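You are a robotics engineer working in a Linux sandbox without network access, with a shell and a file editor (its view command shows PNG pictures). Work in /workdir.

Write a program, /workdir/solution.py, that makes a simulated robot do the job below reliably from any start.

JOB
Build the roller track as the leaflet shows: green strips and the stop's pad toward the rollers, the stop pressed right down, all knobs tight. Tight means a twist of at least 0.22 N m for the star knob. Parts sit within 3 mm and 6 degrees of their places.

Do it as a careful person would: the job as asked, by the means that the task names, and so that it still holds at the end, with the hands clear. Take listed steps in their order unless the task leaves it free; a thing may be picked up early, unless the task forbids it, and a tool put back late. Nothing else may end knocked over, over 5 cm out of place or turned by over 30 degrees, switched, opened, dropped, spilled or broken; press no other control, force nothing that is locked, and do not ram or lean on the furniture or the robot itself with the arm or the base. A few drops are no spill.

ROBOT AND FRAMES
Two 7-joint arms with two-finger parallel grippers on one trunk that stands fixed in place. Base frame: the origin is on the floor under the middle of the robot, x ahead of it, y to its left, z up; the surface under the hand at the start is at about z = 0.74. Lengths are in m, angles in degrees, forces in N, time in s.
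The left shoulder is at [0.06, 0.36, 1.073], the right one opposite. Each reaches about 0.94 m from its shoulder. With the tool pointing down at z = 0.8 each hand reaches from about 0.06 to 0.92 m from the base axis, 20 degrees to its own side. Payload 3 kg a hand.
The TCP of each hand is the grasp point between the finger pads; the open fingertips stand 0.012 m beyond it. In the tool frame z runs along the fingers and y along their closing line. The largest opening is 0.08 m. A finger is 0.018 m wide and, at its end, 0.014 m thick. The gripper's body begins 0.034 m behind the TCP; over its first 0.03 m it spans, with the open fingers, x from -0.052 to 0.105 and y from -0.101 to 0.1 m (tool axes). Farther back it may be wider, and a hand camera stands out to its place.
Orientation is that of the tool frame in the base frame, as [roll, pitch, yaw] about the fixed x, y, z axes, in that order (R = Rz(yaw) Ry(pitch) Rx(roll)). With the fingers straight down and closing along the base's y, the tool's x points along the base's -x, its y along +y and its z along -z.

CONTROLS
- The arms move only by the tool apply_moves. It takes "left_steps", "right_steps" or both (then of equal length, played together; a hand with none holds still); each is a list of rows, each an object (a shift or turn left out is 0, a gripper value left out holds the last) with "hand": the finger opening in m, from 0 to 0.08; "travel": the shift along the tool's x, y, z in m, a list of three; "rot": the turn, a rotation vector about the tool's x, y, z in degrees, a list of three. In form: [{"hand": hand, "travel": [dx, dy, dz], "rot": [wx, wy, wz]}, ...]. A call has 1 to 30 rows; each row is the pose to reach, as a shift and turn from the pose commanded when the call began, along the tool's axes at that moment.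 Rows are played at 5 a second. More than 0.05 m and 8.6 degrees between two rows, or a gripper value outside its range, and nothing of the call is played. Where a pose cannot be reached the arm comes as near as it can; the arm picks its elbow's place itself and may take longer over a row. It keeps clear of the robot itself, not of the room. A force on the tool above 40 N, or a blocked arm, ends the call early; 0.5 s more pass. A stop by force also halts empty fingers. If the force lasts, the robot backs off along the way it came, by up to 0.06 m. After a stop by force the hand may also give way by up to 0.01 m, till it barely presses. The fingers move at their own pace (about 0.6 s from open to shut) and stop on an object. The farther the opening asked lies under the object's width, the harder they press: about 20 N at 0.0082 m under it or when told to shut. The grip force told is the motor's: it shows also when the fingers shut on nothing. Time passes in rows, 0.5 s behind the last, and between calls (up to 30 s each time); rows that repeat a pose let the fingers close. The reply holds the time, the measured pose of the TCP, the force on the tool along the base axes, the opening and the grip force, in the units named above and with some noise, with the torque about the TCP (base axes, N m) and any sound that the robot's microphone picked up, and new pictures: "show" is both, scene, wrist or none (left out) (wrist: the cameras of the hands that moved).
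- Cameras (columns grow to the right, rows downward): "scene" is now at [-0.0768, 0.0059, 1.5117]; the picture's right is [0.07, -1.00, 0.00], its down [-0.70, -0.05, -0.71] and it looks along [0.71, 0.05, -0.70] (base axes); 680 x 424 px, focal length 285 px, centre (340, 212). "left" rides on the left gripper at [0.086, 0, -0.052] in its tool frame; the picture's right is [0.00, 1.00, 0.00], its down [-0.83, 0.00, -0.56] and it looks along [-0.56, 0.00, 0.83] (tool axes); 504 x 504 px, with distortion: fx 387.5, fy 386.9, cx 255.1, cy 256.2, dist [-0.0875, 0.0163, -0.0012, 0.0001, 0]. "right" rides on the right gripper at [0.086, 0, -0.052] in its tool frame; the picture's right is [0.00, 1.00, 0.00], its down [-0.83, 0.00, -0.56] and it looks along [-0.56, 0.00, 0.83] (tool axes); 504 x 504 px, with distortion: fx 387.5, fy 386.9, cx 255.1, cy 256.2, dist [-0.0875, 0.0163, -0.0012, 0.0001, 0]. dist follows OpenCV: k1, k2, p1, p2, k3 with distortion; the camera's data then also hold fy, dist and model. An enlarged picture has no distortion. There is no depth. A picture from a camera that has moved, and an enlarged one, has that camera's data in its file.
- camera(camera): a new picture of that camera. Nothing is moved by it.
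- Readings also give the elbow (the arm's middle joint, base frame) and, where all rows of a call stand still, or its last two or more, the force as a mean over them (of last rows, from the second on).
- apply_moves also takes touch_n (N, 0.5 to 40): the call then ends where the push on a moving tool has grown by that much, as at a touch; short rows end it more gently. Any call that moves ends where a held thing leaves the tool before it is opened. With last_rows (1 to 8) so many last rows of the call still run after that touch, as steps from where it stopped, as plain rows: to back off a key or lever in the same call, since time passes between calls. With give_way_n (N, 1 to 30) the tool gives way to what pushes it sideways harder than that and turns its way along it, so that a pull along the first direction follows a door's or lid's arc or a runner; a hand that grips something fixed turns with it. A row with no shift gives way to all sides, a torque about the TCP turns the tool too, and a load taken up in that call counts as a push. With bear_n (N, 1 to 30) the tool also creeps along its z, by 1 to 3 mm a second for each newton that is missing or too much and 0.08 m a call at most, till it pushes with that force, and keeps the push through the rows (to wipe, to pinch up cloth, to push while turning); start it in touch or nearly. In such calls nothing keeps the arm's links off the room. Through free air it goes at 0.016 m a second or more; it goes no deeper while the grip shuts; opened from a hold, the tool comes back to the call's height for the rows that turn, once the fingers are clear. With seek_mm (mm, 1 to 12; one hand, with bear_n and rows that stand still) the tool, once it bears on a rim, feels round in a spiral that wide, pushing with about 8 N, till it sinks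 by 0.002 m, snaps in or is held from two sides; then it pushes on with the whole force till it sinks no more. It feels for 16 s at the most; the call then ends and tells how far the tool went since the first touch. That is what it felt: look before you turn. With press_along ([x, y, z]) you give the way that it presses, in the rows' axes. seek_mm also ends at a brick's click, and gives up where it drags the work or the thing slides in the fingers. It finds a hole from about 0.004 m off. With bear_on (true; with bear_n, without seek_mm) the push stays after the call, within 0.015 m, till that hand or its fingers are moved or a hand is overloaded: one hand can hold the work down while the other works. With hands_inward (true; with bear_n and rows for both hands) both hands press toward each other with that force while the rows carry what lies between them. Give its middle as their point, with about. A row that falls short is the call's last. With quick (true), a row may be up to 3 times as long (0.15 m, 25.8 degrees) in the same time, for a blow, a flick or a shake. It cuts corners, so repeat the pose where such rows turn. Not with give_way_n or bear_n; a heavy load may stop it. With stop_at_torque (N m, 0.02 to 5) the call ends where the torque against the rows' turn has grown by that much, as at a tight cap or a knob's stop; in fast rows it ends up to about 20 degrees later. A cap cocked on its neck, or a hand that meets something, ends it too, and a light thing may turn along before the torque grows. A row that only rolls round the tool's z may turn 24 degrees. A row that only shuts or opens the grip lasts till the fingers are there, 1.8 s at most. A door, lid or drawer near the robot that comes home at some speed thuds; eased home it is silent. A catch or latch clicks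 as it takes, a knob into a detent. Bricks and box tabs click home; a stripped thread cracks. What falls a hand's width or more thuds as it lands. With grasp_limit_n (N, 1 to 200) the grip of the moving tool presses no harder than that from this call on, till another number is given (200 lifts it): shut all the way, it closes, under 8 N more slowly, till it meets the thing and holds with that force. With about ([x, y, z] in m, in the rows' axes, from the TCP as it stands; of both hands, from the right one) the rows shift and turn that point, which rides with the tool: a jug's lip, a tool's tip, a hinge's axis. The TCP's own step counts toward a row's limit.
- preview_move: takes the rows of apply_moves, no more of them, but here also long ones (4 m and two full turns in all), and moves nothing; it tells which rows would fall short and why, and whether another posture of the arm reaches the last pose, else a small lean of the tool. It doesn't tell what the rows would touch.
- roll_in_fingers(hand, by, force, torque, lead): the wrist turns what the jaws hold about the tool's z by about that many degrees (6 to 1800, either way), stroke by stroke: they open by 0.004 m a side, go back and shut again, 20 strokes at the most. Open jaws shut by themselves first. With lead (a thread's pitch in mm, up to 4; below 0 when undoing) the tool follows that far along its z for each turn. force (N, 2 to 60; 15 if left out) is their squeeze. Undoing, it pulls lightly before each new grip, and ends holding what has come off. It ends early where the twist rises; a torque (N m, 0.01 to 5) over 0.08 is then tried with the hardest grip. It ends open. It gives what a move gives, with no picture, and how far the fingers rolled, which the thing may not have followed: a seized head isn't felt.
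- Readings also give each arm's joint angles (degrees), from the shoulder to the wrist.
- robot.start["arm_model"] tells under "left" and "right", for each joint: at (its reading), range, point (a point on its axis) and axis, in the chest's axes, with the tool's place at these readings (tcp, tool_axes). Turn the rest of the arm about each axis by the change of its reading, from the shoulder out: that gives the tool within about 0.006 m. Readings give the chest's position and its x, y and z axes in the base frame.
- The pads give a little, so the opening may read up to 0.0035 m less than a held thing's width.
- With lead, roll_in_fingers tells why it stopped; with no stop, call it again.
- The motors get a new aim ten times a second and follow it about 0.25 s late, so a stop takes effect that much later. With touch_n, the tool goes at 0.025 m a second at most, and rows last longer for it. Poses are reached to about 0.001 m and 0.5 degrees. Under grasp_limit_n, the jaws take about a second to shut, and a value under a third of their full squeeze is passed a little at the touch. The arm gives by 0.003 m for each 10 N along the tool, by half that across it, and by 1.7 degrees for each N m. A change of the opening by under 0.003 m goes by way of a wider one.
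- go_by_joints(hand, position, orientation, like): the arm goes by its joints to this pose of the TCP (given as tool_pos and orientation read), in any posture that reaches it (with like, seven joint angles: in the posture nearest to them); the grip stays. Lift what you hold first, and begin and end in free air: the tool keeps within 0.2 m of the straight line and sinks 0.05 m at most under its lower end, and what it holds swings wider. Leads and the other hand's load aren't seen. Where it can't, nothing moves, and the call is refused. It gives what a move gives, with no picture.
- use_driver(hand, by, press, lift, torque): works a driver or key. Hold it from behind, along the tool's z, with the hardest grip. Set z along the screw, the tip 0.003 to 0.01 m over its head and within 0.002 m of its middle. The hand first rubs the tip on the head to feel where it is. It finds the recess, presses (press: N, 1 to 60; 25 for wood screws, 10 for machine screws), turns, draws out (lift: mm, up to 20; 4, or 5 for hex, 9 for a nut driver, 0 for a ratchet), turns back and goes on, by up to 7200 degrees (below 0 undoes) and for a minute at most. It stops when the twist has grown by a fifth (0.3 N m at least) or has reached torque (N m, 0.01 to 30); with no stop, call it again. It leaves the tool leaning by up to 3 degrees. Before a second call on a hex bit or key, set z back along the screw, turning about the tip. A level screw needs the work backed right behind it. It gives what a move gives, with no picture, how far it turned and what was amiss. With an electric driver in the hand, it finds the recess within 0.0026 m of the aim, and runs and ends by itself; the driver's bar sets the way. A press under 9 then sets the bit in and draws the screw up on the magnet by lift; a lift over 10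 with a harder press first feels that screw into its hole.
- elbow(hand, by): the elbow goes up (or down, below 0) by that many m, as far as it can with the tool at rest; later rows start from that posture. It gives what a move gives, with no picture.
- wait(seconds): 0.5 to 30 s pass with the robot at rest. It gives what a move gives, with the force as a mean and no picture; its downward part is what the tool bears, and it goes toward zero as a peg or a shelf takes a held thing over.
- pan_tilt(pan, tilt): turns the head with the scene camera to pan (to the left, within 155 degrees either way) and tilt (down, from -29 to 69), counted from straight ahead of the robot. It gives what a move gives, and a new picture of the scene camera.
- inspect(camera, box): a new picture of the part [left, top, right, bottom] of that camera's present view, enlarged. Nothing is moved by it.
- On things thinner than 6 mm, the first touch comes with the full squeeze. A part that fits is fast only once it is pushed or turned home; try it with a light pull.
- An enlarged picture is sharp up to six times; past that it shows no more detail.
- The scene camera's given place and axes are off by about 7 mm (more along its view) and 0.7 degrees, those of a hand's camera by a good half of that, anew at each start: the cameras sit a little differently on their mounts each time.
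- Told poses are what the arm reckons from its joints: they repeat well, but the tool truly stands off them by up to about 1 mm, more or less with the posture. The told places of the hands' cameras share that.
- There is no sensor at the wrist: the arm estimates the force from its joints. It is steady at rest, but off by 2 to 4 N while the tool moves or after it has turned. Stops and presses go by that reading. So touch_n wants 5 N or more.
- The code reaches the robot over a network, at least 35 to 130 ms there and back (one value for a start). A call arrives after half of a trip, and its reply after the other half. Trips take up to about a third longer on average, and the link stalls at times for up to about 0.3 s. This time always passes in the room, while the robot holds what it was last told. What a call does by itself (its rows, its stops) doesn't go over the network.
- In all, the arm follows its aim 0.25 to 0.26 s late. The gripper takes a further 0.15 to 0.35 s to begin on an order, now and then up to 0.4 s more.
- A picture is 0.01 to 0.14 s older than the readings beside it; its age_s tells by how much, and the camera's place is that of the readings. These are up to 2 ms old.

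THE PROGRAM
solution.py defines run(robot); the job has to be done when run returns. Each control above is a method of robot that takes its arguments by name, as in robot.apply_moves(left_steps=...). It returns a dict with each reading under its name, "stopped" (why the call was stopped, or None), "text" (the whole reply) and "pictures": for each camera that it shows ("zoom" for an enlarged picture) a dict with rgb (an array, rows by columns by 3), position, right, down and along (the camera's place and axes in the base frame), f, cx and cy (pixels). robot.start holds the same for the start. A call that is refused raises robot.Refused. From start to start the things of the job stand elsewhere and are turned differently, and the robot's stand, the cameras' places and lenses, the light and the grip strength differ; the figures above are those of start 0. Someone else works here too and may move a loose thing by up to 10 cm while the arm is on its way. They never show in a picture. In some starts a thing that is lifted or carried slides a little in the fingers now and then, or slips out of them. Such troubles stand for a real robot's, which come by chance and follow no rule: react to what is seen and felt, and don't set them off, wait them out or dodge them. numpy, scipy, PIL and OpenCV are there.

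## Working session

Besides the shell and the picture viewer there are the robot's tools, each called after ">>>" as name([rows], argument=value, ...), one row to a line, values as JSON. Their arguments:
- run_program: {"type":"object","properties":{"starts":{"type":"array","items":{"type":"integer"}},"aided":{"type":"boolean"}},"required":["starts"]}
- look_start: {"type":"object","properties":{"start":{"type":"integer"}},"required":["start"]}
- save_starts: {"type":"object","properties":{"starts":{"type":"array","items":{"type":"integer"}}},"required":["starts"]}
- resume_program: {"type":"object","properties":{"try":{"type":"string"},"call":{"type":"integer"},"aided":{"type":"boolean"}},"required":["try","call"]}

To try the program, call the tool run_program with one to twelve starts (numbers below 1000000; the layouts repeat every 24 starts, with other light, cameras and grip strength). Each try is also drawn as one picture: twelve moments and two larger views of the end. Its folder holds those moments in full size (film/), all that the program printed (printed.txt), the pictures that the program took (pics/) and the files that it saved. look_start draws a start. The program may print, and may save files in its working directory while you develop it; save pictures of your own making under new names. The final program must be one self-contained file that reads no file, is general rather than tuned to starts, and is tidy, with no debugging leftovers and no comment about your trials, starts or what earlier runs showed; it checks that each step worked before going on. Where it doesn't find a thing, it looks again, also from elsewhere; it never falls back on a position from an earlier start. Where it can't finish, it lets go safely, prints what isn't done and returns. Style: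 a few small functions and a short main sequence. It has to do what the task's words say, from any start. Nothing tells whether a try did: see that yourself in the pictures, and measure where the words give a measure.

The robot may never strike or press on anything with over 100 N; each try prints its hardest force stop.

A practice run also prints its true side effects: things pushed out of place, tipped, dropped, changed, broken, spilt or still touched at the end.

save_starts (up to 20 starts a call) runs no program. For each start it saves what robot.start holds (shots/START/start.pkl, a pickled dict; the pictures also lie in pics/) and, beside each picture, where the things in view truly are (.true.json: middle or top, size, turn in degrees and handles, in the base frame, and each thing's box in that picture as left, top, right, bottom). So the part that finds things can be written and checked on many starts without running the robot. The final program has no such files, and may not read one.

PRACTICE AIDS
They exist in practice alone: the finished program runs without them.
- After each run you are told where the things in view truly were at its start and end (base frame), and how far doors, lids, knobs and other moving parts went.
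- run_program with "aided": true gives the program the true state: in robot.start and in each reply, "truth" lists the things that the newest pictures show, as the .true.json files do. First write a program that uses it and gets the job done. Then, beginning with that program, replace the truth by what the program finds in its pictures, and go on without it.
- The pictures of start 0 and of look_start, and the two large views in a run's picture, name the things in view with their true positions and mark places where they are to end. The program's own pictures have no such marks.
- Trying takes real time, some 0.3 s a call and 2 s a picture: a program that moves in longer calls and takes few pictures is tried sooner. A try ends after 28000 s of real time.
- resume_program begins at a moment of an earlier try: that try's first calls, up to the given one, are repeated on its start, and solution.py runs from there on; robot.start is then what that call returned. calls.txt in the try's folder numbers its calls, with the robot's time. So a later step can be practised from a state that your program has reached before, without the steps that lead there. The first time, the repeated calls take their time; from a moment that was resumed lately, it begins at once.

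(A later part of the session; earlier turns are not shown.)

```bash
cd /workdir; cat src/a_geom.py src/b_shapes.py src/c_vision.py
```

```text
"""Build the roller track: six rollers, the end stop, two guide rails and four star knobs.

Parts are found by fitting models of their edges to the pictures of the hand cameras.
Poses are 4 x 4 matrices in the axes of the track's frame: the origin on the table between the four studs,
x away from the robot, y to its left. Lengths are in mm, angles in degrees.
"""
from collections import namedtuple
from contextlib import suppress
from itertools import product

import cv2
import numpy as np
from numpy.linalg import inv, norm
from scipy.spatial import ConvexHull
from scipy.spatial.transform import Rotation


class Trouble(Exception):
    """A step did not work."""


def check(condition, complaint):
    if not condition:
        raise Trouble(complaint)


# ---------------------------------------------------------------- poses

def pose(shift=(0, 0, 0), turn=(0, 0, 0)):
    """Pose from a position and a rotation vector."""
    T = np.eye(4)
    T[:3, :3], T[:3, 3] = Rotation.from_rotvec(turn, degrees=True).as_matrix(), shift
    return T


def at(x=0, y=0, z=0, yaw=0):
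    return pose((x, y, z), (0, 0, yaw))


def spot(T):
    return T[:3, 3].copy()


def turn_of(T):
    return Rotation.from_matrix(T[:3, :3]).as_rotvec(degrees=True)


def yaw_of(T):
    return np.degrees(np.arctan2(T[1, 0], T[0, 0]))


def lean_of(T):
    return np.degrees(np.arcsin(T[2, 0]))


def turned(T, yaw, point=(0, 0, 0)):
    """T turned about the vertical through one of its points."""
    return at(*apply(T, point), yaw) @ at(*-apply(T, point)) @ T


def between(T, other, share):
    return pose(spot(T) + share * spot(other - T), share * turn_of(other @ inv(T))) @ pose(turn=turn_of(T))


def wrap(angle, period=360):
    return (angle + period / 2) % period - period / 2


def apply(T, points):
    return np.asarray(points) @ T[:3, :3].T + T[:3, 3]


def unit(v):
    return v / np.maximum(norm(v, axis=-1, keepdims=True), 1e-12)


def grip(point=(0, 0, 0), yaw=0, lean=0):
    """Tool pose: the camera on the side that yaw names, the fingers leaning out that way."""
    return at(*point, yaw) @ pose(turn=(0, -lean, 0)) @ pose(turn=(180, 0, 0))


# ---------------------------------------------------------------- models of the parts

def circle(radius, x=0, y=0, corners=24):
    angle = np.linspace(0, 2 * np.pi, corners, endpoint=False)
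    return np.c_[x + radius * np.cos(angle), y + radius * np.sin(angle)]


def oblong(x0, x1, y0, y1):
    return [(x0, y0), (x1, y0), (x1, y1), (x0, y1)]


def bevelled(x, y, bevel):
    half = np.array([(x, y - bevel), (x - bevel, y), (bevel - x, y), (-x, y - bevel)])
    return np.r_[half, -half]


def solid(*levels, axis=2):
    """Corners of a solid whose outlines, given with their heights, are stacked along an axis."""
    return np.array([np.roll(np.c_[outline, np.full(len(outline), height)], axis + 1, axis=1)
                     for outline, height in levels], float)


def prism(outline, low, high, axis=2):
    return solid((outline, low), (outline, high), axis=axis)


class Shape:
    """A few solids, with points every step along their edges.

    holes are (x, z, radius, up): rims in the top of the first solid (up 1) or the bottom of the second (up -1).
    """

    def __init__(self, step, *solids, holes=(), crease=32):
        self.crease = np.cos(np.radians(crease))  # a blunter edge shows only as part of the outline
        self.hulls = [np.unique(ConvexHull(s.reshape(-1, 3)).equations.round(5), axis=0) for s in solids]
        edges = [((x + radius * c, radius * s, z), (-s, c, 0), (0, 0, up), (0, 0, up / 9), int(up < 0))
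                 for x, z, radius, up in holes for c, s in circle(1, corners=16)]
        for number, s in enumerate(solids):
            beside = np.roll(s, -1, 1)
            walls = unit(np.cross(beside[1:] - s[:-1], s[1:] - beside[:-1]))
            lid = np.broadcast_to(unit(np.cross(s[0], beside[0]).sum(0)), s[:1].shape)
            faces = np.concatenate([-lid, walls, lid])
            for group in (s, beside, faces[:-1], faces[1:]), (s[:-1], s[1:], walls, np.roll(walls, 1, 1)):
                for a, b, face, other in np.stack(group, 2).reshape(-1, 4, 3):
                    for point in np.linspace(a, b, int(norm(b - a) / step) + 3)[1:-1]:
                        edges.append((point, unit(b - a), face, other, number))
        points, _, face, other, _ = edges = [np.array(column) for column in zip(*edges)]
        seam = sum(self.depth(points + a * face + b * other) > 0 for a in (-0.2, 0.2) for b in (-0.2, 0.2)) == 2
        self.points, *self.directions, self.owner = [column[~seam] for column in edges]
        self.middle = (points.min(0) + points.max(0)) / 2

    def add(self, shape, T):
        """Take in another shape that stands at T."""
        self.points = np.r_[self.points, apply(T, shape.points)]
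        self.directions = [np.r_[own, new @ T[:3, :3].T] for own, new in zip(self.directions, shape.directions)]
        self.owner = np.r_[self.owner, shape.owner + len(self.hulls)]
        self.hulls += [hull @ inv(T) for hull in shape.hulls]

    def depth(self, points):
        """How deep points lie inside; below 0 for those outside."""
        return -np.min([(points @ hull[:, :3].T + hull[:, 3]).max(1) for hull in self.hulls], 0)

    def hides(self, eye, points, owner=-1):
        """Which points lie behind one of the solids, their own apart."""
        hidden = np.zeros(len(points), bool)
        for number, hull in enumerate(self.hulls):
            out, rate = points @ hull[:, :3].T + hull[:, 3] + 0.2, (eye - points) @ hull[:, :3].T + 1e-9
            enters, leaves = np.where(rate < 0, -out / rate, 0).max(1), np.where(rate > 0, -out / rate, 1).min(1)
            hidden |= (enters.clip(0) < leaves) & (owner != number)
        return hidden

    def edges(self, eye):
        """Points and directions of the outline and the sharp edges that show from eye."""
        sight, (along, face, other) = unit(eye - self.points), self.directions
        front, also = (face * sight).sum(1) > 0, (other * sight).sum(1) > 0
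        sharp = (face * other).sum(1) < self.crease
        shown = np.flatnonzero(((front != also) | front & sharp) & (abs((sight * along).sum(1)) < 0.95))
        shown = shown[~self.hides(eye, self.points[shown], self.owner[shown])]
        return self.points[shown], along[shown]

    def bottom(self, T):
        return apply(T, self.points)[:, 2].min()

    def rests(self, levels, *turns):
        """Poses in which the shape may lie on these levels, over the origin: upright first, then turned."""
        centred = [pose(turn=(x, y, 0)) @ at(yaw=spin) @ pose(-self.middle) for x, y, spin in ((0, 0, 0), *turns)]
        return [at(z=level - self.bottom(T)) @ T for level in levels for T in centred]


def frame_shape():
    """The stop's crosspiece, two feet, two slotted bars, four studs and the stop's two pins."""
    solids = [prism(oblong(-66, 66, -205.5, -176), 10, 36)]
    solids += [prism(oblong(-108, 108, y, y + 36), 0, 8) for y in (-201, 126)]
    for x in -90, 66:
        solids.append(prism(oblong(x, x + 24, -205.5, 168), 8, 36))
        for y in range(-168, 169, 56):
            tooth = np.array([(-23.4, 36), (23.4, 36), (23.4, 46.4), (21.2, 50), (-21.2, 50), (-23.4, 46.4)]) + (y, 0)
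            tooth[:, 0] = np.where(tooth[:, 0] < -168, -205.5, np.minimum(tooth[:, 0], 168))
            solids.append(prism(tooth, x, x + 24, axis=0))
    for x, y, top in [(x, y, 80) for x in (-79, 79) for y in (-112, 112)] + [(-35, -190, 52), (35, -190, 52)]:
        solids.append(solid(*[(circle(radius, x, y, 12), z) for radius, z in ((3.8, 36), (3.8, top - 2), (3, top))]))
    return Shape(6, *solids)


def star(radius):
    phase = np.arange(72) * np.pi / 6
    return circle(radius + 1.42 * np.cos(phase) + 0.15 * np.cos(2 * phase), corners=72)


TRACK = frame_shape()  # each part is added once it sits
FINGER = Shape(99, solid((oblong(-13, 13, -1, 32), -40), (oblong(-10.5, 10.5, -1.5, 17), 13)))
GRIPPER = Shape(12, solid((oblong(-32, 32, -104, 104), -70), (oblong(-22, 22, -103, 103), -36)),
                prism(oblong(-52, 105, -30, 30), -70, -39),
                solid((oblong(-10, 10, -54, 54), -36), (oblong(-10, 10, -38, 38), 12)))
ROLLER = Shape(4, prism(circle(15, corners=36), -59.8, 59.8, 0), prism(circle(12.9), -64.2, 64.2, 0),
               prism(circle(3.9, corners=16), -77.8, 77.8, 0))
STOP = Shape(3, prism(bevelled(55, 12.1, 2), 0, 52), prism(oblong(-44.3, 44.3, 12, 19.6), 27.6, 48.7),
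             holes=[(-35, 51, 4.1, 1), (35, 51, 4.1, 1)])
RAIL = Shape(4, prism(bevelled(156, 11, 2), 0, 20),
             prism([(156, 11), (146, 16.5), (-146, 16.5), (-156, 11)], 7.3, 19.6),
             holes=[(-112, 18.8, 4.4, 1), (112, 18.8, 4.4, 1)])
KNOB = Shape(3, solid((star(14), 8), (star(15.5), 9.6), (star(15.5), 19.8), (star(13.3), 22)), prism(circle(9), 0, 8),
             holes=[(0, 21, 4.3, 1), (0, 0.6, 4.3, -1)], crease=70)


def dots(half, y, *heights):
    return np.array([(x, y, z) for x in np.linspace(-half, half, 15) for z in heights])


Part = namedtuple("Part", [
    "name", "shape",
    "sight",  # from how far the camera sees all of it
    "sure",  # the quality of fit that proves it
    "rests", "yaws",  # how it may lie, as laid out first, and how it may be turned
    "marks",  # coloured points of its solids
    "spare",  # a place for it that both hands reach
    "slack",  # how far it may be off in the fingers, along and about the tool's axes
], defaults=(None, (3, 1.5, 3, 1, 4, 1)))

RAIL_FALLS = [(roll, 0, 0) for roll in (-53, -90, 90, 180)] + [(0, tilt, 0) for tilt in (9, -9, 18, -18)]
KNOB_FALLS = [(180, 0, 0)] + [(tilt, 0, spin) for tilt in (52, 155, 25) for spin in (0, 30)]
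STEEL_ROLLER = Part("steel roller", ROLLER, 230, 0.39, ROLLER.rests((3, 13, 25, 38), (0, 14, 0), (0, -14, 0)),
                    range(-88, 90, 4), {"grey": dots(50, 0, 0)})
BRAKE_ROLLER = STEEL_ROLLER._replace(name="red roller", marks={"red": dots(50, 0, 0)})
END_STOP = Part("stop", STOP, 200, 0.5, STOP.rests((0, 20, 52), (90, 0, 0), (-75, 0, 0), (0, 90, 0), (0, -90, 0)),
                range(-180, 180, 5), {"yellow": dots(25, 0, 15, 45)}, at(-79, 0, 50, -90))
GUIDE_RAIL = Part("rail", RAIL, 330, 0.55, RAIL.rests((0, 55), *RAIL_FALLS),
                  range(-180, 180, 2), {"grey": dots(100, 0, *range(3, 20, 2)), "green": dots(140, 14.5, 12, 15, 18)})
STAR_KNOB = Part("knob", KNOB, 170, 0.45,
                 KNOB.rests((0,), *KNOB_FALLS, (90, 0, 0), (90, 0, 30)) + KNOB.rests((46, 70), *KNOB_FALLS),
                 range(-180, 180, 15), {}, at(-180), (2, 1, 2, 0.3, 0.3, 0.3))
# ---------------------------------------------------------------- vision

LYING = (4, 4, 2, 0.3, 0.3, 4)  # how far a part may be off, along and about the frame's axes


def sample(image, pixels):
    pixels = pixels.astype(np.float32)
    return cv2.remap(image, pixels[..., 0], pixels[..., 1], cv2.INTER_LINEAR, borderMode=cv2.BORDER_REPLICATE)


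class View:
    """A picture without distortion, its camera's pose, and the (shape, pose) pairs that cover parts of it."""

    def __init__(self, picture, frame, mount, cover):
        f, cx, cy = picture["f"], picture["cx"], picture["cy"]
        self.lens = np.array([[f, 0, cx], [0, picture.get("fy", f), cy], [0, 0, 1]])
        axes = np.c_[picture["right"], picture["down"], picture["along"]]
        self.pose = inv(frame) @ pose(1000 * np.array(picture["position"]), turn_of(axes)) @ mount
        image = cv2.undistort(np.float32(picture["rgb"]), self.lens, np.float64(picture.get("dist", np.zeros(5))))
        self.rgb, self.cover = cv2.GaussianBlur(image, (0, 0), 0.6), cover
        self.image = self.rgb - 80 * np.exp(-self.rgb / 40)  # more contrast in the dark
        self.heeded = np.pad(np.ones_like(image[5:-5, 5:-5, 0]), 5)

    def project(self, points):
        rays = apply(inv(self.pose), points) @ self.lens.T
        return rays[..., :2] / np.maximum(rays[..., 2:], 1)

    def ignore(self, shape):
        """Pay no more heed to the edges of a shape that stands at the origin."""
        points, _ = shape.edges(spot(self.pose))
        pixels = self.project(points).round().astype(int).tolist()
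        for pixel, distance in zip(pixels, norm(points - spot(self.pose), axis=1)):
            cv2.circle(self.heeded, pixel, round(3.5 * self.lens[0, 0] / distance), 0, -1)

    def shows(self, points):
        shown = sample(self.heeded, self.project(points)[None])[0] == 1
        for shape, T in self.cover:
            shown &= ~shape.hides(spot(inv(T) @ self.pose), apply(inv(T), points))
        return shown

    def colours(self, points):
        cast = np.median(self.rgb[::8, ::8], (0, 1)) + 10
        red, green, blue = ((sample(self.rgb, self.project(points)[None])[0] + 10) / cast).T
        tests = dict(green=green > 1.2 * red, red=red > 1.6 * green, yellow=green > 1.27 * blue, black=green < 0.6)
        return np.select(list(tests.values()), list(tests), "grey")

    def outline(self, shape, T):
        """The edge points of a shape at T that face the camera, with their normals in the picture."""
        points, along = shape.edges(spot(inv(T) @ self.pose))
        tangent = unit(self.project(apply(T, points + along)) - self.project(apply(T, points)))
        return points, tangent[:, ::-1] * (1, -1)

    def match(self, shape, T, reach):
        """Pair edge points with picture edges up to reach pixels off; also tell how well they agree, 0 to 1."""
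        points, normals = self.outline(shape, T)
        shown = self.shows(apply(T, points))
        points, normals = points[shown], normals[shown]
        if len(points) < 12:
            return points[:0], normals[:0], normals[:0], 0
        pixels, steps = self.project(apply(T, points)), np.arange(-reach - 1, reach + 1.1, 0.5)
        line = pixels[:, None] + normals[:, None] * steps[:, None]
        profiles = np.array([sample(self.image, line + side * normals[:, None, ::-1] * (1, -1)) for side in (-1, 0, 1)])
        slope = norm((profiles[:, :, 2:] - profiles[:, :, :-2]).mean(0), axis=-1)
        askew = norm(profiles[2] - profiles[0], axis=-1)[:, 2:-2] / 2
        before, here, after = slope[:, :-2], slope[:, 1:-1], slope[:, 2:]
        peaks = here * ((here > before) & (here >= after) & (here > 8)) * np.exp(-(steps[2:-2] / reach) ** 2)
        rows = np.flatnonzero(peaks.any(1))
        best = rows, peaks[rows].argmax(1)
        off = steps[best[1] + 2] + (before - after)[best] / (before - 2 * here + after)[best] / 4
        agree = np.isin(np.arange(len(points)), rows[(abs(off) < 1.3) & (askew[best] < 0.35 * here[best])])
        return points[rows], pixels[rows] + normals[rows] * off[:, None], normals[rows], agreement(normals, agree)


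def agreement(normals, agree):
    """The share of edges that agree; the direction in which it is least counts most."""
    some, every = (normals.T * agree) @ normals + 2 * agree.mean() * np.eye(2), normals.T @ normals + 2 * np.eye(2)
    shares = np.linalg.eigvals(inv(every) @ some).real
    return np.cbrt(shares.prod() * shares.min())


def adjust(model, spread, reach):
    """Find the small numbers x for which model(x), a list of (view, shape, pose), fits the pictures."""
    spread = np.array(spread, float)
    x = np.zeros(len(spread))
    for reach in np.geomspace(reach, 2, 7):
        matches = [view.match(shape, T, reach) for view, shape, T in model(x * spread)]

        def misses(x):
            return np.concatenate([((view.project(apply(T, points)) - pixels) * normals).sum(1)
                                   for (view, _, T), (points, pixels, normals, _) in zip(model(x * spread), matches)])

        miss, step = misses(x), 0 * x
        slopes = np.array([(misses(x + d) - miss) / 0.01 for d in 0.01 * np.eye(len(x))])
        for _ in range(8):
            weighted = 0.2 * slopes / (1 + ((miss + step @ slopes) * 4 / reach) ** 2)
            step = -np.linalg.solve(weighted @ slopes.T + np.eye(len(x)), weighted @ miss + x)
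        x = x + step
    return x * spread, np.mean([match[3] for match in matches])


def fit(views, shape, T, spread, reach=8, axes=None):
    """Refine a pose that may be off by spread along and about some axes, else those of the frame."""
    axes = at(*spot(T)) if axes is None else axes

    def moved(x):
        return axes @ pose(x[:3], x[3:]) @ inv(axes) @ T

    x, quality = adjust(lambda x: [(view, shape, moved(x)) for view in views], spread, reach)
    return moved(x), quality


def edge_maps(view, width):
    """For eight directions, how clear an edge lies within width pixels of each pixel."""
    dx, dy = [cv2.Sobel(view.image, -1, *order) / 8 for order in ((1, 0), (0, 1))]
    strength, maps = norm(np.hypot(dx, dy), axis=2) + 1e-3, []
    for angle in np.arange(8) * np.pi / 8:
        across = norm(dx * np.cos(angle) + dy * np.sin(angle), axis=2)
        clear = view.heeded * np.float32((across / strength) ** 8 * across ** 2 / (across ** 2 + 12 ** 2))
        maps.append(cv2.blur(cv2.dilate(clear, np.ones((width, width))), (3, 3)))
    return np.pad(maps, ((0, 0), (1, 1), (1, 1)), constant_values=0.2)


def likeness(view, maps, shape, T, shifts):
    """For each shift from T, how much of the shape's outline lies on edges: by a few points first, then by many."""
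    (points, normals), camera, score = view.outline(shape, T), view.lens @ inv(view.pose)[:3], np.ones(len(shifts))
    for count in 20, 120:
        some, hopeful = np.linspace(0, len(points) - 1, count).astype(int), score > 0.25
        direction = np.round(np.arctan2(*normals[some].T[::-1]) * 8 / np.pi).astype(int) % 8
        rays = np.float32(apply(camera @ T, points[some]).T)
        u, v, depth = np.float32(camera[:, :3] @ shifts[hopeful].T)[..., None] + rays[:, None]
        rows, columns = [(c / depth + 1.5).astype(int).clip(0, size - 1) for c, size in zip((v, u), maps.shape[1:])]
        rarity = np.float32(np.bincount(direction)[direction] ** -0.4)
        score[hopeful] = maps[direction, rows, columns] @ rarity / rarity.sum()
    return score


def search(view, shape, T, span, yaws, step, count):
    """The count most likely poses of a shape that is shifted from T by up to span and turned by one of yaws."""
    line = np.arange(-span, span + 1, step)
    shifts = np.stack(np.meshgrid(line, line, 0), -1).reshape(-1, 3)
    maps = edge_maps(view, int(step * view.lens[0, 0] / norm(spot(T) - spot(view.pose)) / 2) * 2 + 1)
    found, best = [], []
    for yaw in yaws:
        score = likeness(view, maps, shape, turned(T, yaw, shape.middle), shifts).reshape(len(line), -1)
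        for peak in np.flatnonzero((score == cv2.dilate(score, np.ones((5, 5)))) & (score > 0.25)):
            found.append((score.flat[peak], yaw, shifts[peak]))
    for _, yaw, shift in sorted(found, key=lambda f: -f[0])[:40 * count]:
        if all(norm(shift - other) > 2 * step or abs(wrap(yaw - turn)) > 90 for turn, other in best):
            best.append((yaw, shift))
    return [pose(shift) @ turned(T, yaw, shape.middle) for yaw, shift in best[:count]]


def coloured(view, part, T):
    """Whether the picture shows the colours of a part at T; a strip or pad may cover the body, and the body them."""
    for owner, (colour, marks) in enumerate(part.marks.items()):
        covered = part.shape.hides(spot(inv(T) @ view.pose), marks, owner) & (part.shape is not ROLLER)
        if np.mean(covered | (view.colours(apply(T, marks)) == colour)) < 0.6:
            return False
    return True


def plausible(view, shape, T):
    """Whether a loose part at T is in sight, stays out of the track, and is borne by the track or the table."""
    points, outline = apply(T, shape.points), apply(T, view.outline(shape, T)[0])
    in_sight = view.shows(outline).mean() > 0.4 and TRACK.hides(spot(view.pose), points).mean() < 0.5
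    sunk = TRACK.depth(0.7 * points + 0.3 * points.mean(0)) > 2
    return in_sight and sunk.mean() < 0.05 and -7 < shape.bottom(T) < (80 if off_frame(points).min() < 0 else 25)


def recognise(view, part, point, span, count, rests):
    """Where the picture shows loose parts of a kind within span of a point: (pose, quality), the best first."""
    eye, fallen, fits, found = spot(view.pose), (4, 4, 5) + 3 * (max(4, 0.6 * part.yaws.step),), [], []
    view.ignore(TRACK)
    for rest in rests:
        spread = LYING if abs(rest[2, :3]).max() > 0.99 else fallen
        doubt = 0.03 * (rest is not part.rests[0]) if rest[2, 2] > 0.99 else 0.1
        x, y, _ = eye + (point - eye) * (apply(rest, part.shape.middle) - eye)[2] / (point - eye)[2]
        for T in search(view, part.shape, at(x, y) @ rest, span, part.yaws, min(part.sight / 65, span / 16), count):
            T, quality = fit([view], part.shape, T, spread, 6)
            if quality - doubt > part.sure - 0.12 and coloured(view, part, T) and plausible(view, part.shape, T):
                fits.append((T, quality - doubt))
        if span < part.sight / 2 and any(quality > part.sure + 0.22 for _, quality in fits):
            break
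    for T, quality in sorted(fits, key=lambda fitted: -fitted[1]):
        middles = view.project([apply(other, part.shape.middle) for other, _ in found + [(T, quality)]])
        if (norm(middles[:-1] - middles[-1], axis=1) > 20).all():
            found.append((T, quality))
    return found
```

```bash
cd /workdir; cat src/d_hand.py src/e_skills.py
```

```text
# ---------------------------------------------------------------- motion

def play(plan, step=45, turn=8, hold=0, width=None, **options):
    """Move the hands of plan, {hand: poses}, together along straight lines; tell if a touch or twist ended it."""
    paths = {hand: [hand.pose] for hand in plan}
    for goals in zip(*plan.values()):
        legs = [inv(path[-1]) @ goal for path, goal in zip(paths.values(), goals)]
        count = int(max(max(norm(spot(leg)) / step, norm(turn_of(leg)) / turn) for leg in legs)) + 1
        for path, goal in zip(paths.values(), goals):
            path += [between(path[-1], goal, (n + 1) / count) for n in range(count)]
    jaws = {} if width is None else {"hand": width / 1000}
    for first in range(0, len(path) - 1 + hold, 30):
        for hand, path in paths.items():
            start, *rows = (path + path[-1:] * hold)[first:first + 31]
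            options[hand.side + "_steps"] = [dict(jaws, travel=(spot(T) / 1000).tolist(), rot=turn_of(T).tolist())
                                             for T in inv(start) @ rows]
        reply = hand.robot.apply_moves(**options)
        for hand in plan:
            hand.note(reply)
        if reply["stopped"]:
            check("asked" in reply["stopped"], reply["stopped"])
            return True
    if any("out of reach" in key for key in reply):
        check(all(norm(spot(hand.pose - paths[hand][-1])) < 8 for hand in plan), "a pose is out of reach")
    return False


def off_frame(points):
    """How far points lie beside the frame, seen from above."""
    return (abs(points[..., :2] - (0, -19)) - (95, 187)).max(-1)


class Hand:
    """An arm with its gripper and camera."""

    def __init__(self, robot, side):
        self.robot, self.side, self.sign = robot, side, 1 if side == "left" else -1
        self.frame = at(800, 0, 740)  # the frame's pose as this arm reckons it; till it is found, the table ahead
        self.base = np.array([-760, 360 * self.sign, 0])  # below the shoulder
        self.mount = at()  # how the camera stands off its told place
        self.part = self.held = self.source = None  # the held part, its pose in the hand, and where the hand took it
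        self.note(robot.wait(seconds=0.5))

    def note(self, reply):
        position, angles, width = [reply[f"{self.side}_{name}"] for name in ("tool_pos", "orientation", "width")]
        turn = Rotation.from_euler("xyz", angles, degrees=True).as_rotvec(degrees=True)
        self.pose, self.width = inv(self.frame) @ pose(1000 * np.array(position), turn), 1000 * width

    def move(self, *goals, **options):
        return play({self: goals or [self.pose]}, **options)

    def shift(self, x=0, y=0, z=0, **options):
        return self.move(at(x, y, z) @ self.pose, **options)

    def jaws(self, width):
        self.move(width=width, hold=1)

    def twist(self, T):
        """How far the wrist is wound from the middle of its range at a pose."""
        return wrap(self.sign * yaw_of(T) - 115)

    def reaches(self, T):
        """Whether the wrist, 225 mm behind the fingers and 23 degrees aside, is within the arm's length."""
        ray = spot(self.frame @ T) - (60, 360 * self.sign, 1073)
        angle = np.arccos(unit(ray) @ T[:3, 2]) - np.radians(23)
        return ray @ ray + 225 ** 2 - 450 * norm(ray) * np.cos(angle) < 713 ** 2

    def manages(self, T):
        return self.reaches(T) and abs(self.twist(T)) < 157 and self.sign * apply(T, (0, 0, -200))[1] > -150

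    def free(self, T):
        """T, drawn into reach and raised till hand and load just clear the loose parts and the frame."""
        while not self.reaches(T):
            T = pose(3 * unit(self.base + (0, 0, 100) - spot(T))) @ T
        points = apply(T, GRIPPER.points)
        if self.part:
            points = np.r_[points, apply(T @ self.held, self.part.shape.points)]
        clear = np.interp(off_frame(points), (25, 65), (TRACK.points[:, 2].max() + 10, 42))
        return at(z=max(0, *clear - points[:, 2])) @ T

    def travel(self, *goals, **options):
        """Go up, over some poses and down to the last one, turning the way that the wrist allows."""
        way = []
        for start, goal in zip((self.pose, *goals), goals):
            yaw = self.sign * (self.twist(goal) - self.twist(start))
            shares = np.linspace(0, 1, int(max(norm(spot(goal - start)) / 24, abs(yaw) / 7)) + 2)[bool(way):]
            way += [self.free(turned(between(start, turned(goal, -yaw), share), share * yaw)) for share in shares]
        self.move(*way, goal, step=30, hold=1, **options)

    def swing(self, goal):
        """Go by the joints to a pose high above the table, with the elbow up and the wrist straight."""
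        if spot(self.pose)[2] < 190 or self.width < 75:
            self.shift(z=max(200 - spot(self.pose)[2], 0), width=80)
        T = self.frame @ self.free(goal)
        self.note(self.robot.go_by_joints(
            hand=self.side, position=(spot(T) / 1000).tolist(), like=[10, 40, 5, 100, 0, 30, self.twist(goal) - 50],
            orientation=Rotation.from_matrix(T[:3, :3]).as_euler("xyz", degrees=True).tolist()))

    def rest(self):
        aside = grip((-200, 400 * self.sign, 260), 90 * self.sign)
        if norm(spot(aside - self.pose)) > 20:
            self.swing(aside)

    def look(self):
        fingers = [(FINGER, self.pose @ at(yaw=yaw) @ at(y=self.width / 2)) for yaw in (0, 180)]
        return View(self.robot.camera(camera=self.side)["pictures"][self.side], self.frame, self.mount, fingers)


def aim(point, distance, yaw, lean):
    """Tool pose from which the hand's camera looks at a point."""
    return grip(point, yaw, lean) @ at(0.56 * distance - 86, 0, 52 - 0.83 * distance)


# ---------------------------------------------------------------- finding, taking and setting down

left_at = {}  # by name, the pose at which a loose part was last let go or lost
barred = []  # the tool poses on the way to which the fingers met something


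def find_frame(hand):
    """Find the frame and, from four views of it, how the hand's camera sits."""
    def model(x):
        T, mount = guess @ pose(x[:3], x[3:6]), pose(x[6:9], x[9:])
        return [(view, TRACK, view.pose @ inv(view.pose @ mount) @ T) for view in views]

    stands = (0, 20, 300, 165, 0), (0, 50, 260, 90, 0), (10, 60, 260, 20, 20), (50, 80, 220, -20, 45)
    views, fits = [], []
    for x, y, distance, yaw, lean in stands:
        hand.move(aim((x, y * hand.sign, 45), distance, yaw * hand.sign, lean), hold=1)
        views.append(hand.look())
    for view in views:
        guesses = search(view, TRACK, at(), 120, range(-10, 11, 2), 4, 4)
        guess, _ = max((fit([view], TRACK, T, (8, 8, 6, 1, 1, 2)) for T in guesses), key=lambda found: found[1])
        x, quality = adjust(model, (8, 8, 6, 1, 1, 2, 5, 5, 5, 1, 1, 1), 16)
        fits.append((quality, guess @ pose(x[:3], x[3:6]), pose(x[6:9], x[9:])))
    quality, T, mount = max(fits, key=lambda found: found[0])
    check(quality > 0.38, "the frame isn't found")
    hand.frame, hand.pose, hand.mount = hand.frame @ T, inv(T) @ hand.pose, mount


def sightings(hand, part):
    """Poses that the part seems to have: around where it was left, then as laid out, then lying any way."""
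    places = np.array([(-90, 340, 90), (-160, 260, 160), (-160, 40, 150), (-90, 480, 90)]) * (1, hand.sign, 1)
    surveys = [(*place, part.rests[:1]) for place in places[:2]]
    surveys += [(*place, part.rests) for place in [(0, 0, 10), *places]]
    if part.name in left_at:
        surveys[:0] = [(*spot(left_at[part.name])[:2], yaw, part.rests) for yaw in (90, 150)]
        yield left_at.pop(part.name)
    for x, y, yaw, rests in surveys:
        hand.swing(aim((x, y, 0), 420, yaw * hand.sign, 25))
        found = recognise(hand.look(), part, (x, y, 0), 290, 12, rests)
        if rests is part.rests:
            found.sort(key=lambda seen: norm(spot(seen[0]) - (x, y, 0)) / 600 - min(seen[1], part.sure + 0.1))
        else:
            found.sort(key=lambda seen: (-min(seen[1], part.sure + 0.1), norm(spot(seen[0]) - hand.base)))
        yield from (T for T, _ in found)


def cramped(G):
    """How deep the gripper would go into the track; each time that its fingers have met something there counts too."""
    met = sum(norm(spot(G - other)) < 6 and abs(G[:3, 1] @ other[:3, 1]) > 0.8 for other in barred)
    return GRIPPER.depth(apply(inv(G), TRACK.points)).max(initial=0) + 4 * met


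def choose(hand, grips):
    """Of the grips that the hand manages, the first that has room enough, else the one that has most."""
    return min(filter(hand.manages, grips), key=lambda G: max(cramped(G), 3), default=None)


def upright(T):
    return bool(T[2, 2] > 0.88)


def breadth(part, held):
    """How far apart the fingers are when they hold a part at this pose in the hand."""
    return np.ptp(apply(held, part.shape.points)[:, 1])


def which_way_up(hand, T):
    """From above, a rail looks much the same upside down: tell its pose by a look from the side of its strip."""
    yaw = yaw_of(T) + np.copysign(90, T[2, 2])
    aims = [aim(apply(T, RAIL.middle), 180, yaw + aside, 0) for aside in (0, 25, -25)]
    hand.travel(choose(hand, map(hand.free, aims)))
    view = hand.look()
    return max(T, T @ pose((0, 0, 20), (0, 180, 0)), key=lambda T: fit([view], RAIL, T, LYING)[1] + 0.06 * T[2, 2])


def find(hand, part, grips):
    """Poses of loose parts of a kind, each seen from near, if possible from the side of one of grips(pose)."""
    for T in sightings(hand, part):
        middle = apply(T, part.shape.middle)
        others = [grip(middle - (15, 0, 0), yaw * hand.sign, lean) for yaw, lean in ((150, 0), (0, 20), (0, 45))]
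        G = choose(hand, grips(T) * upright(T) + others)
        if G is not None:
            hand.travel(hand.free(aim(middle, part.sight, yaw_of(G), max(lean_of(G), part.sight / 8 - 16))), width=80)
            for T, quality in recognise(hand.look(), part, middle, 40, 4, part.rests)[:1]:
                if quality > part.sure:
                    yield which_way_up(hand, T) if part is GUIDE_RAIL else T


def grasp(hand, part, T, G):
    """Grip the part that lies at T with the tool at G, unless it has been moved meanwhile."""
    width = breadth(part, inv(G) @ T)
    hand.travel(at(z=45) @ G, width=width + 2 * max(8 - cramped(G), 3))
    if lower([hand], spot(hand.pose - G)[2], 8) > 3.5:
        barred.append(G)
        left_at[part.name] = T
        raise Trouble(f"the fingers don't get round the {part.name}")
    seen = refit([hand.look()], part, T, (2, 2, 1, 0.3, 0.3, 1))
    leeway = 2 if part is GUIDE_RAIL and spot(T)[2] < 2 else 5  # with its ends out of view, a rail's shift shows little
    check(apart(part, seen, T) < leeway, f"the {part.name} has moved")
    hand.jaws(0)
    check(abs(hand.width - width) < 4.5, f"the fingers don't hold the {part.name}")
    held = inv(hand.pose) @ seen
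    hand.part, hand.held, hand.source = part, at(y=-apply(held, part.shape.middle)[1]) @ held, hand.pose


def top_of(part, T):
    """Where the fingers take a part that lies at T in any way."""
    x, y, _ = apply(T, part.shape.middle)
    top = apply(T, part.shape.points)[:, 2].max()
    return at(x, y, max(top - 12, 16.5), yaw_of(T if abs(T[2, 0]) < 0.5 else T[:, 2:]))


def ways_to_turn(hand, part, T, grips):
    """Ways to lay a part better than it lies at T: their cost, and the tool poses to take it and to put it down."""
    def badness(T):
        usable = upright(T) and any(map(hand.manages, grips(at(*spot(T), yaw_of(T)))))
        return np.degrees(np.arccos(T[2, 2].clip(-1, 1))) - 50 * T[2, 0] ** 8 * (part is END_STOP) - 40 * usable

    leans = (0, -28, 27, 52, 62) if part.spare is not None else ()
    holds = [top_of(part, T) @ grip(yaw=yaw, lean=lean) for yaw in range(0, 360, 30) for lean in leans]
    for G in filter(hand.manages, holds):
        held = inv(G) @ T
        if breadth(part, held) < 60 and GRIPPER.bottom(G) > 0 and part.shape.bottom(held) > -37:
            for put in [grip(yaw=yaw, lean=lean) for yaw in (0, 180) for lean in leans]:
                height = -min(part.shape.bottom(put @ held), GRIPPER.bottom(put) - 2)
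                drop, put = height + part.shape.bottom(put @ held), part.spare @ at(z=height) @ put
                if hand.manages(put) and badness(put @ held) < badness(T) - 30:
                    risk = 0.8 * drop + 20 * (cramped(G) + cramped(put)) + breadth(part, held)
                    yield badness(put @ held) + risk, G, put


def ways_to_roll(hand, T):
    """The same for a rail: tip it over with the lower finger between two rollers; once upright, lay it on the table."""
    if upright(T):
        place, yaw = at(-220, 120 * hand.sign), -90
    else:
        place = at(-36, 28 + 28 * hand.sign, 55, -3 * hand.sign) @ pose(turn=(0, -56, 0))
        yaw = np.copysign(90, T[2, 1] - 0.3 * T[2, 2])
    for side, lean in product((0, 180), (0, -13, 20, 30)):
        G, put = top_of(GUIDE_RAIL, T) @ grip((0, 0, 3), side, lean), place @ grip(yaw=yaw + side, lean=lean)
        put = at(z=spot(place)[2] - RAIL.bottom(put @ inv(G) @ T)) @ put
        if hand.manages(G) and hand.manages(put):
            yield abs(lean) + cramped(G) + abs(hand.twist(put)) / 50, G, put


def rake(hand, part, T):
    """With the shut fingers, draw a part away from the near side or an end of the frame."""
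    x, y, _ = apply(T, part.shape.middle)
    start, way = (at(-104, y, 23, 180), 58) if x < -95 else (at(x, 200 * np.sign(y) - 19, 23, 90 * np.sign(y)), 24)
    G = choose(hand, [start @ grip(lean=lean) for lean in (0, -12, -24)])
    check(G is not None, f"the {part.name} lies too near the frame")
    hand.travel(at(z=60) @ G, width=0)
    lower([hand], 60, 6)
    hand.shift(*start[:3, :3] @ (way, 0, -3), step=6)
    hand.shift(z=60)
    left_at[part.name] = pose(way * start[:3, 0] / 2) @ T


def take(hand, part, grips, tries_left=6):
    """Find a part and take it with one of grips(pose); if it lies badly, first rake it clear or turn it over."""
    check(tries_left, f"the {part.name} stays lying badly")
    for T in find(hand, part, grips):
        G, put = choose(hand, grips(T) * upright(T)), None
        if G is None:
            ways = ways_to_roll(hand, T) if part is GUIDE_RAIL else ways_to_turn(hand, part, T, grips)
            _, G, put = min(ways, key=lambda way: way[0], default=[None] * 3)
        if G is None:
            continue
        if cramped(G) > 7 and 0 < off_frame(apply(T, part.shape.middle)) < 70:
            rake(hand, part, T)
        elif put is None:
            return grasp(hand, part, T, G)
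        else:
            grasp(hand, part, T, G)
            put_down(hand, put)
        return take(hand, part, grips, tries_left - 1)
    raise Trouble(f"no loose {part.name} is found within reach")


def apart(part, T, other):
    """The farthest that a point of the part lies apart at two poses; height, which is seen less well, counts less."""
    return norm((apply(T, part.shape.points) - apply(other, part.shape.points)) * (1, 1, 0.4), axis=1).max()


def refit(views, part, T, spread, axes=None, least=0.26):
    """Fit a part near T; as long as no fit is good, begin anew from poses ever farther off."""
    axes, fits = at(*spot(T)) if axes is None else axes, []
    for x in np.random.default_rng(0).normal(size=(40, 6)) * np.outer(np.linspace(0, 2, 40), spread):
        start = axes @ pose(x[:3], x[3:]) @ inv(axes) @ T
        fits += [fit(views, part.shape, start, spread, reach, axes) for reach in (7, 24)]
        best, quality = max(fits, key=lambda found: found[1] - 0.003 * apart(part, found[0], T))
        if quality > max(0.55 - 0.004 * len(fits), least):
            break
    check(quality > least, f"the {part.name} isn't seen where it should be")
    return best


def lower(hands, depth, step=2, push=10):
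    """Lower the hands by depth (below 0: raise them) or till they are held up twice in one place; tell what is left."""
    goal, before = spot(hands[0].pose)[2] - depth, np.inf
    for _ in range(4):
        touched = play({hand: [at(z=-depth) @ hand.pose] for hand in hands}, step, touch_n=push)
        depth = spot(hands[0].pose)[2] - goal
        if not touched or abs(depth) < 2.5 or abs(before - depth) < 1:
            break
        before = depth
    return depth


def measure(hands, part, T, spread, **options):
    """The pose of a part near T, measured against the track around it."""
    views = [hand.look() for hand in hands]
    for view in views:
        fingers, view.cover = view.cover, view.cover + [(part.shape, T)]
        off, quality = fit([view], TRACK, at(), (1.5, 1.5, 1.5, 0.1, 0.1, 0.1))
        view.cover = fingers
        if quality > 0.35:
            view.pose = inv(off) @ view.pose
    return refit(views, part, T, spread, **options)


def miss(hand, goal, helpers):
    """Look at the held part, and tell how far it is from a pose."""
    check(abs(hand.width - breadth(hand.part, hand.held)) < 5, f"the {hand.part.name} has slipped out")
    T = measure([hand, *helpers], hand.part, hand.pose @ hand.held, hand.part.slack, axes=hand.pose)
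    hand.held = inv(hand.pose) @ T
    return apart(hand.part, T, goal)


def carry(hand, goal, via):
    """Carry the held part over some places to a little above a pose."""
    hand.travel(*([at(x, y, 0, yaw_of(goal)) for x, y in via] + [at(z=20) @ goal]) @ inv(hand.held))


def line_up(hand, goal, tolerance, helpers=()):
    """Bring the held part to a pose by sight."""
    for _ in range(6):
        if miss(hand, goal, helpers) < tolerance:
            break
        hand.move(goal @ inv(hand.held), step=8, hold=1)


def set_down(hand, seat, gap, via=(), helpers=(), tolerance=1.2, push=10):
    """Line the held part up gap above a seat, lower it, and let go once it is seen to sit there."""
    above = at(z=gap) @ seat
    carry(hand, above, via)
    for _ in range(3):
        line_up(hand, above, tolerance, helpers)
        lower([hand], gap + 1.5, push=push)
        if miss(hand, seat, helpers) < 2 + tolerance and spot(hand.pose @ hand.held - seat)[2] < 3.5 * tolerance:
            return let_go(hand)
        hand.shift(z=spot(above - hand.pose @ hand.held)[2], step=4)
    raise Trouble(f"the {hand.part.name} doesn't go into its place")


def put_down(hand, *way):
    """Carry the held part over some tool poses, lower it to the last one by feel, and let go."""
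    with suppress(Trouble):
        hand.travel(*at(z=20) @ way)
    check(hand.width > 10, f"the {hand.part.name} has slipped out")
    lower([hand], spot(hand.pose - way[-1])[2] + 1, 4)
    let_go(hand)


def let_go(hand):
    if hand.part:
        left_at[hand.part.name] = hand.pose @ hand.held
    hand.jaws(min(hand.width + (10 if hand.part else 4), 80))
    hand.part = None
    closing = hand.pose[:3, 1]
    hand.shift(*60 * unit((0, 0, 1) - closing[2] * closing), step=20, hold=1)


def confirm(hands, part, seat, tolerance=2.5):
    """Check that a part sits in its place, and count it as part of the track."""
    T = left_at[part.name] = measure(hands, part, seat, (1.5, 1.5, 1.5, 0.4, 0.4, 1), least=0.4)
    x, y, z = spot(T - seat)
    check(np.hypot(x, y) < 2.8 and z < tolerance and apart(part, T, seat) < 4, f"the {part.name} doesn't sit right")
    del left_at[part.name]
    TRACK.add(part.shape, seat)
```

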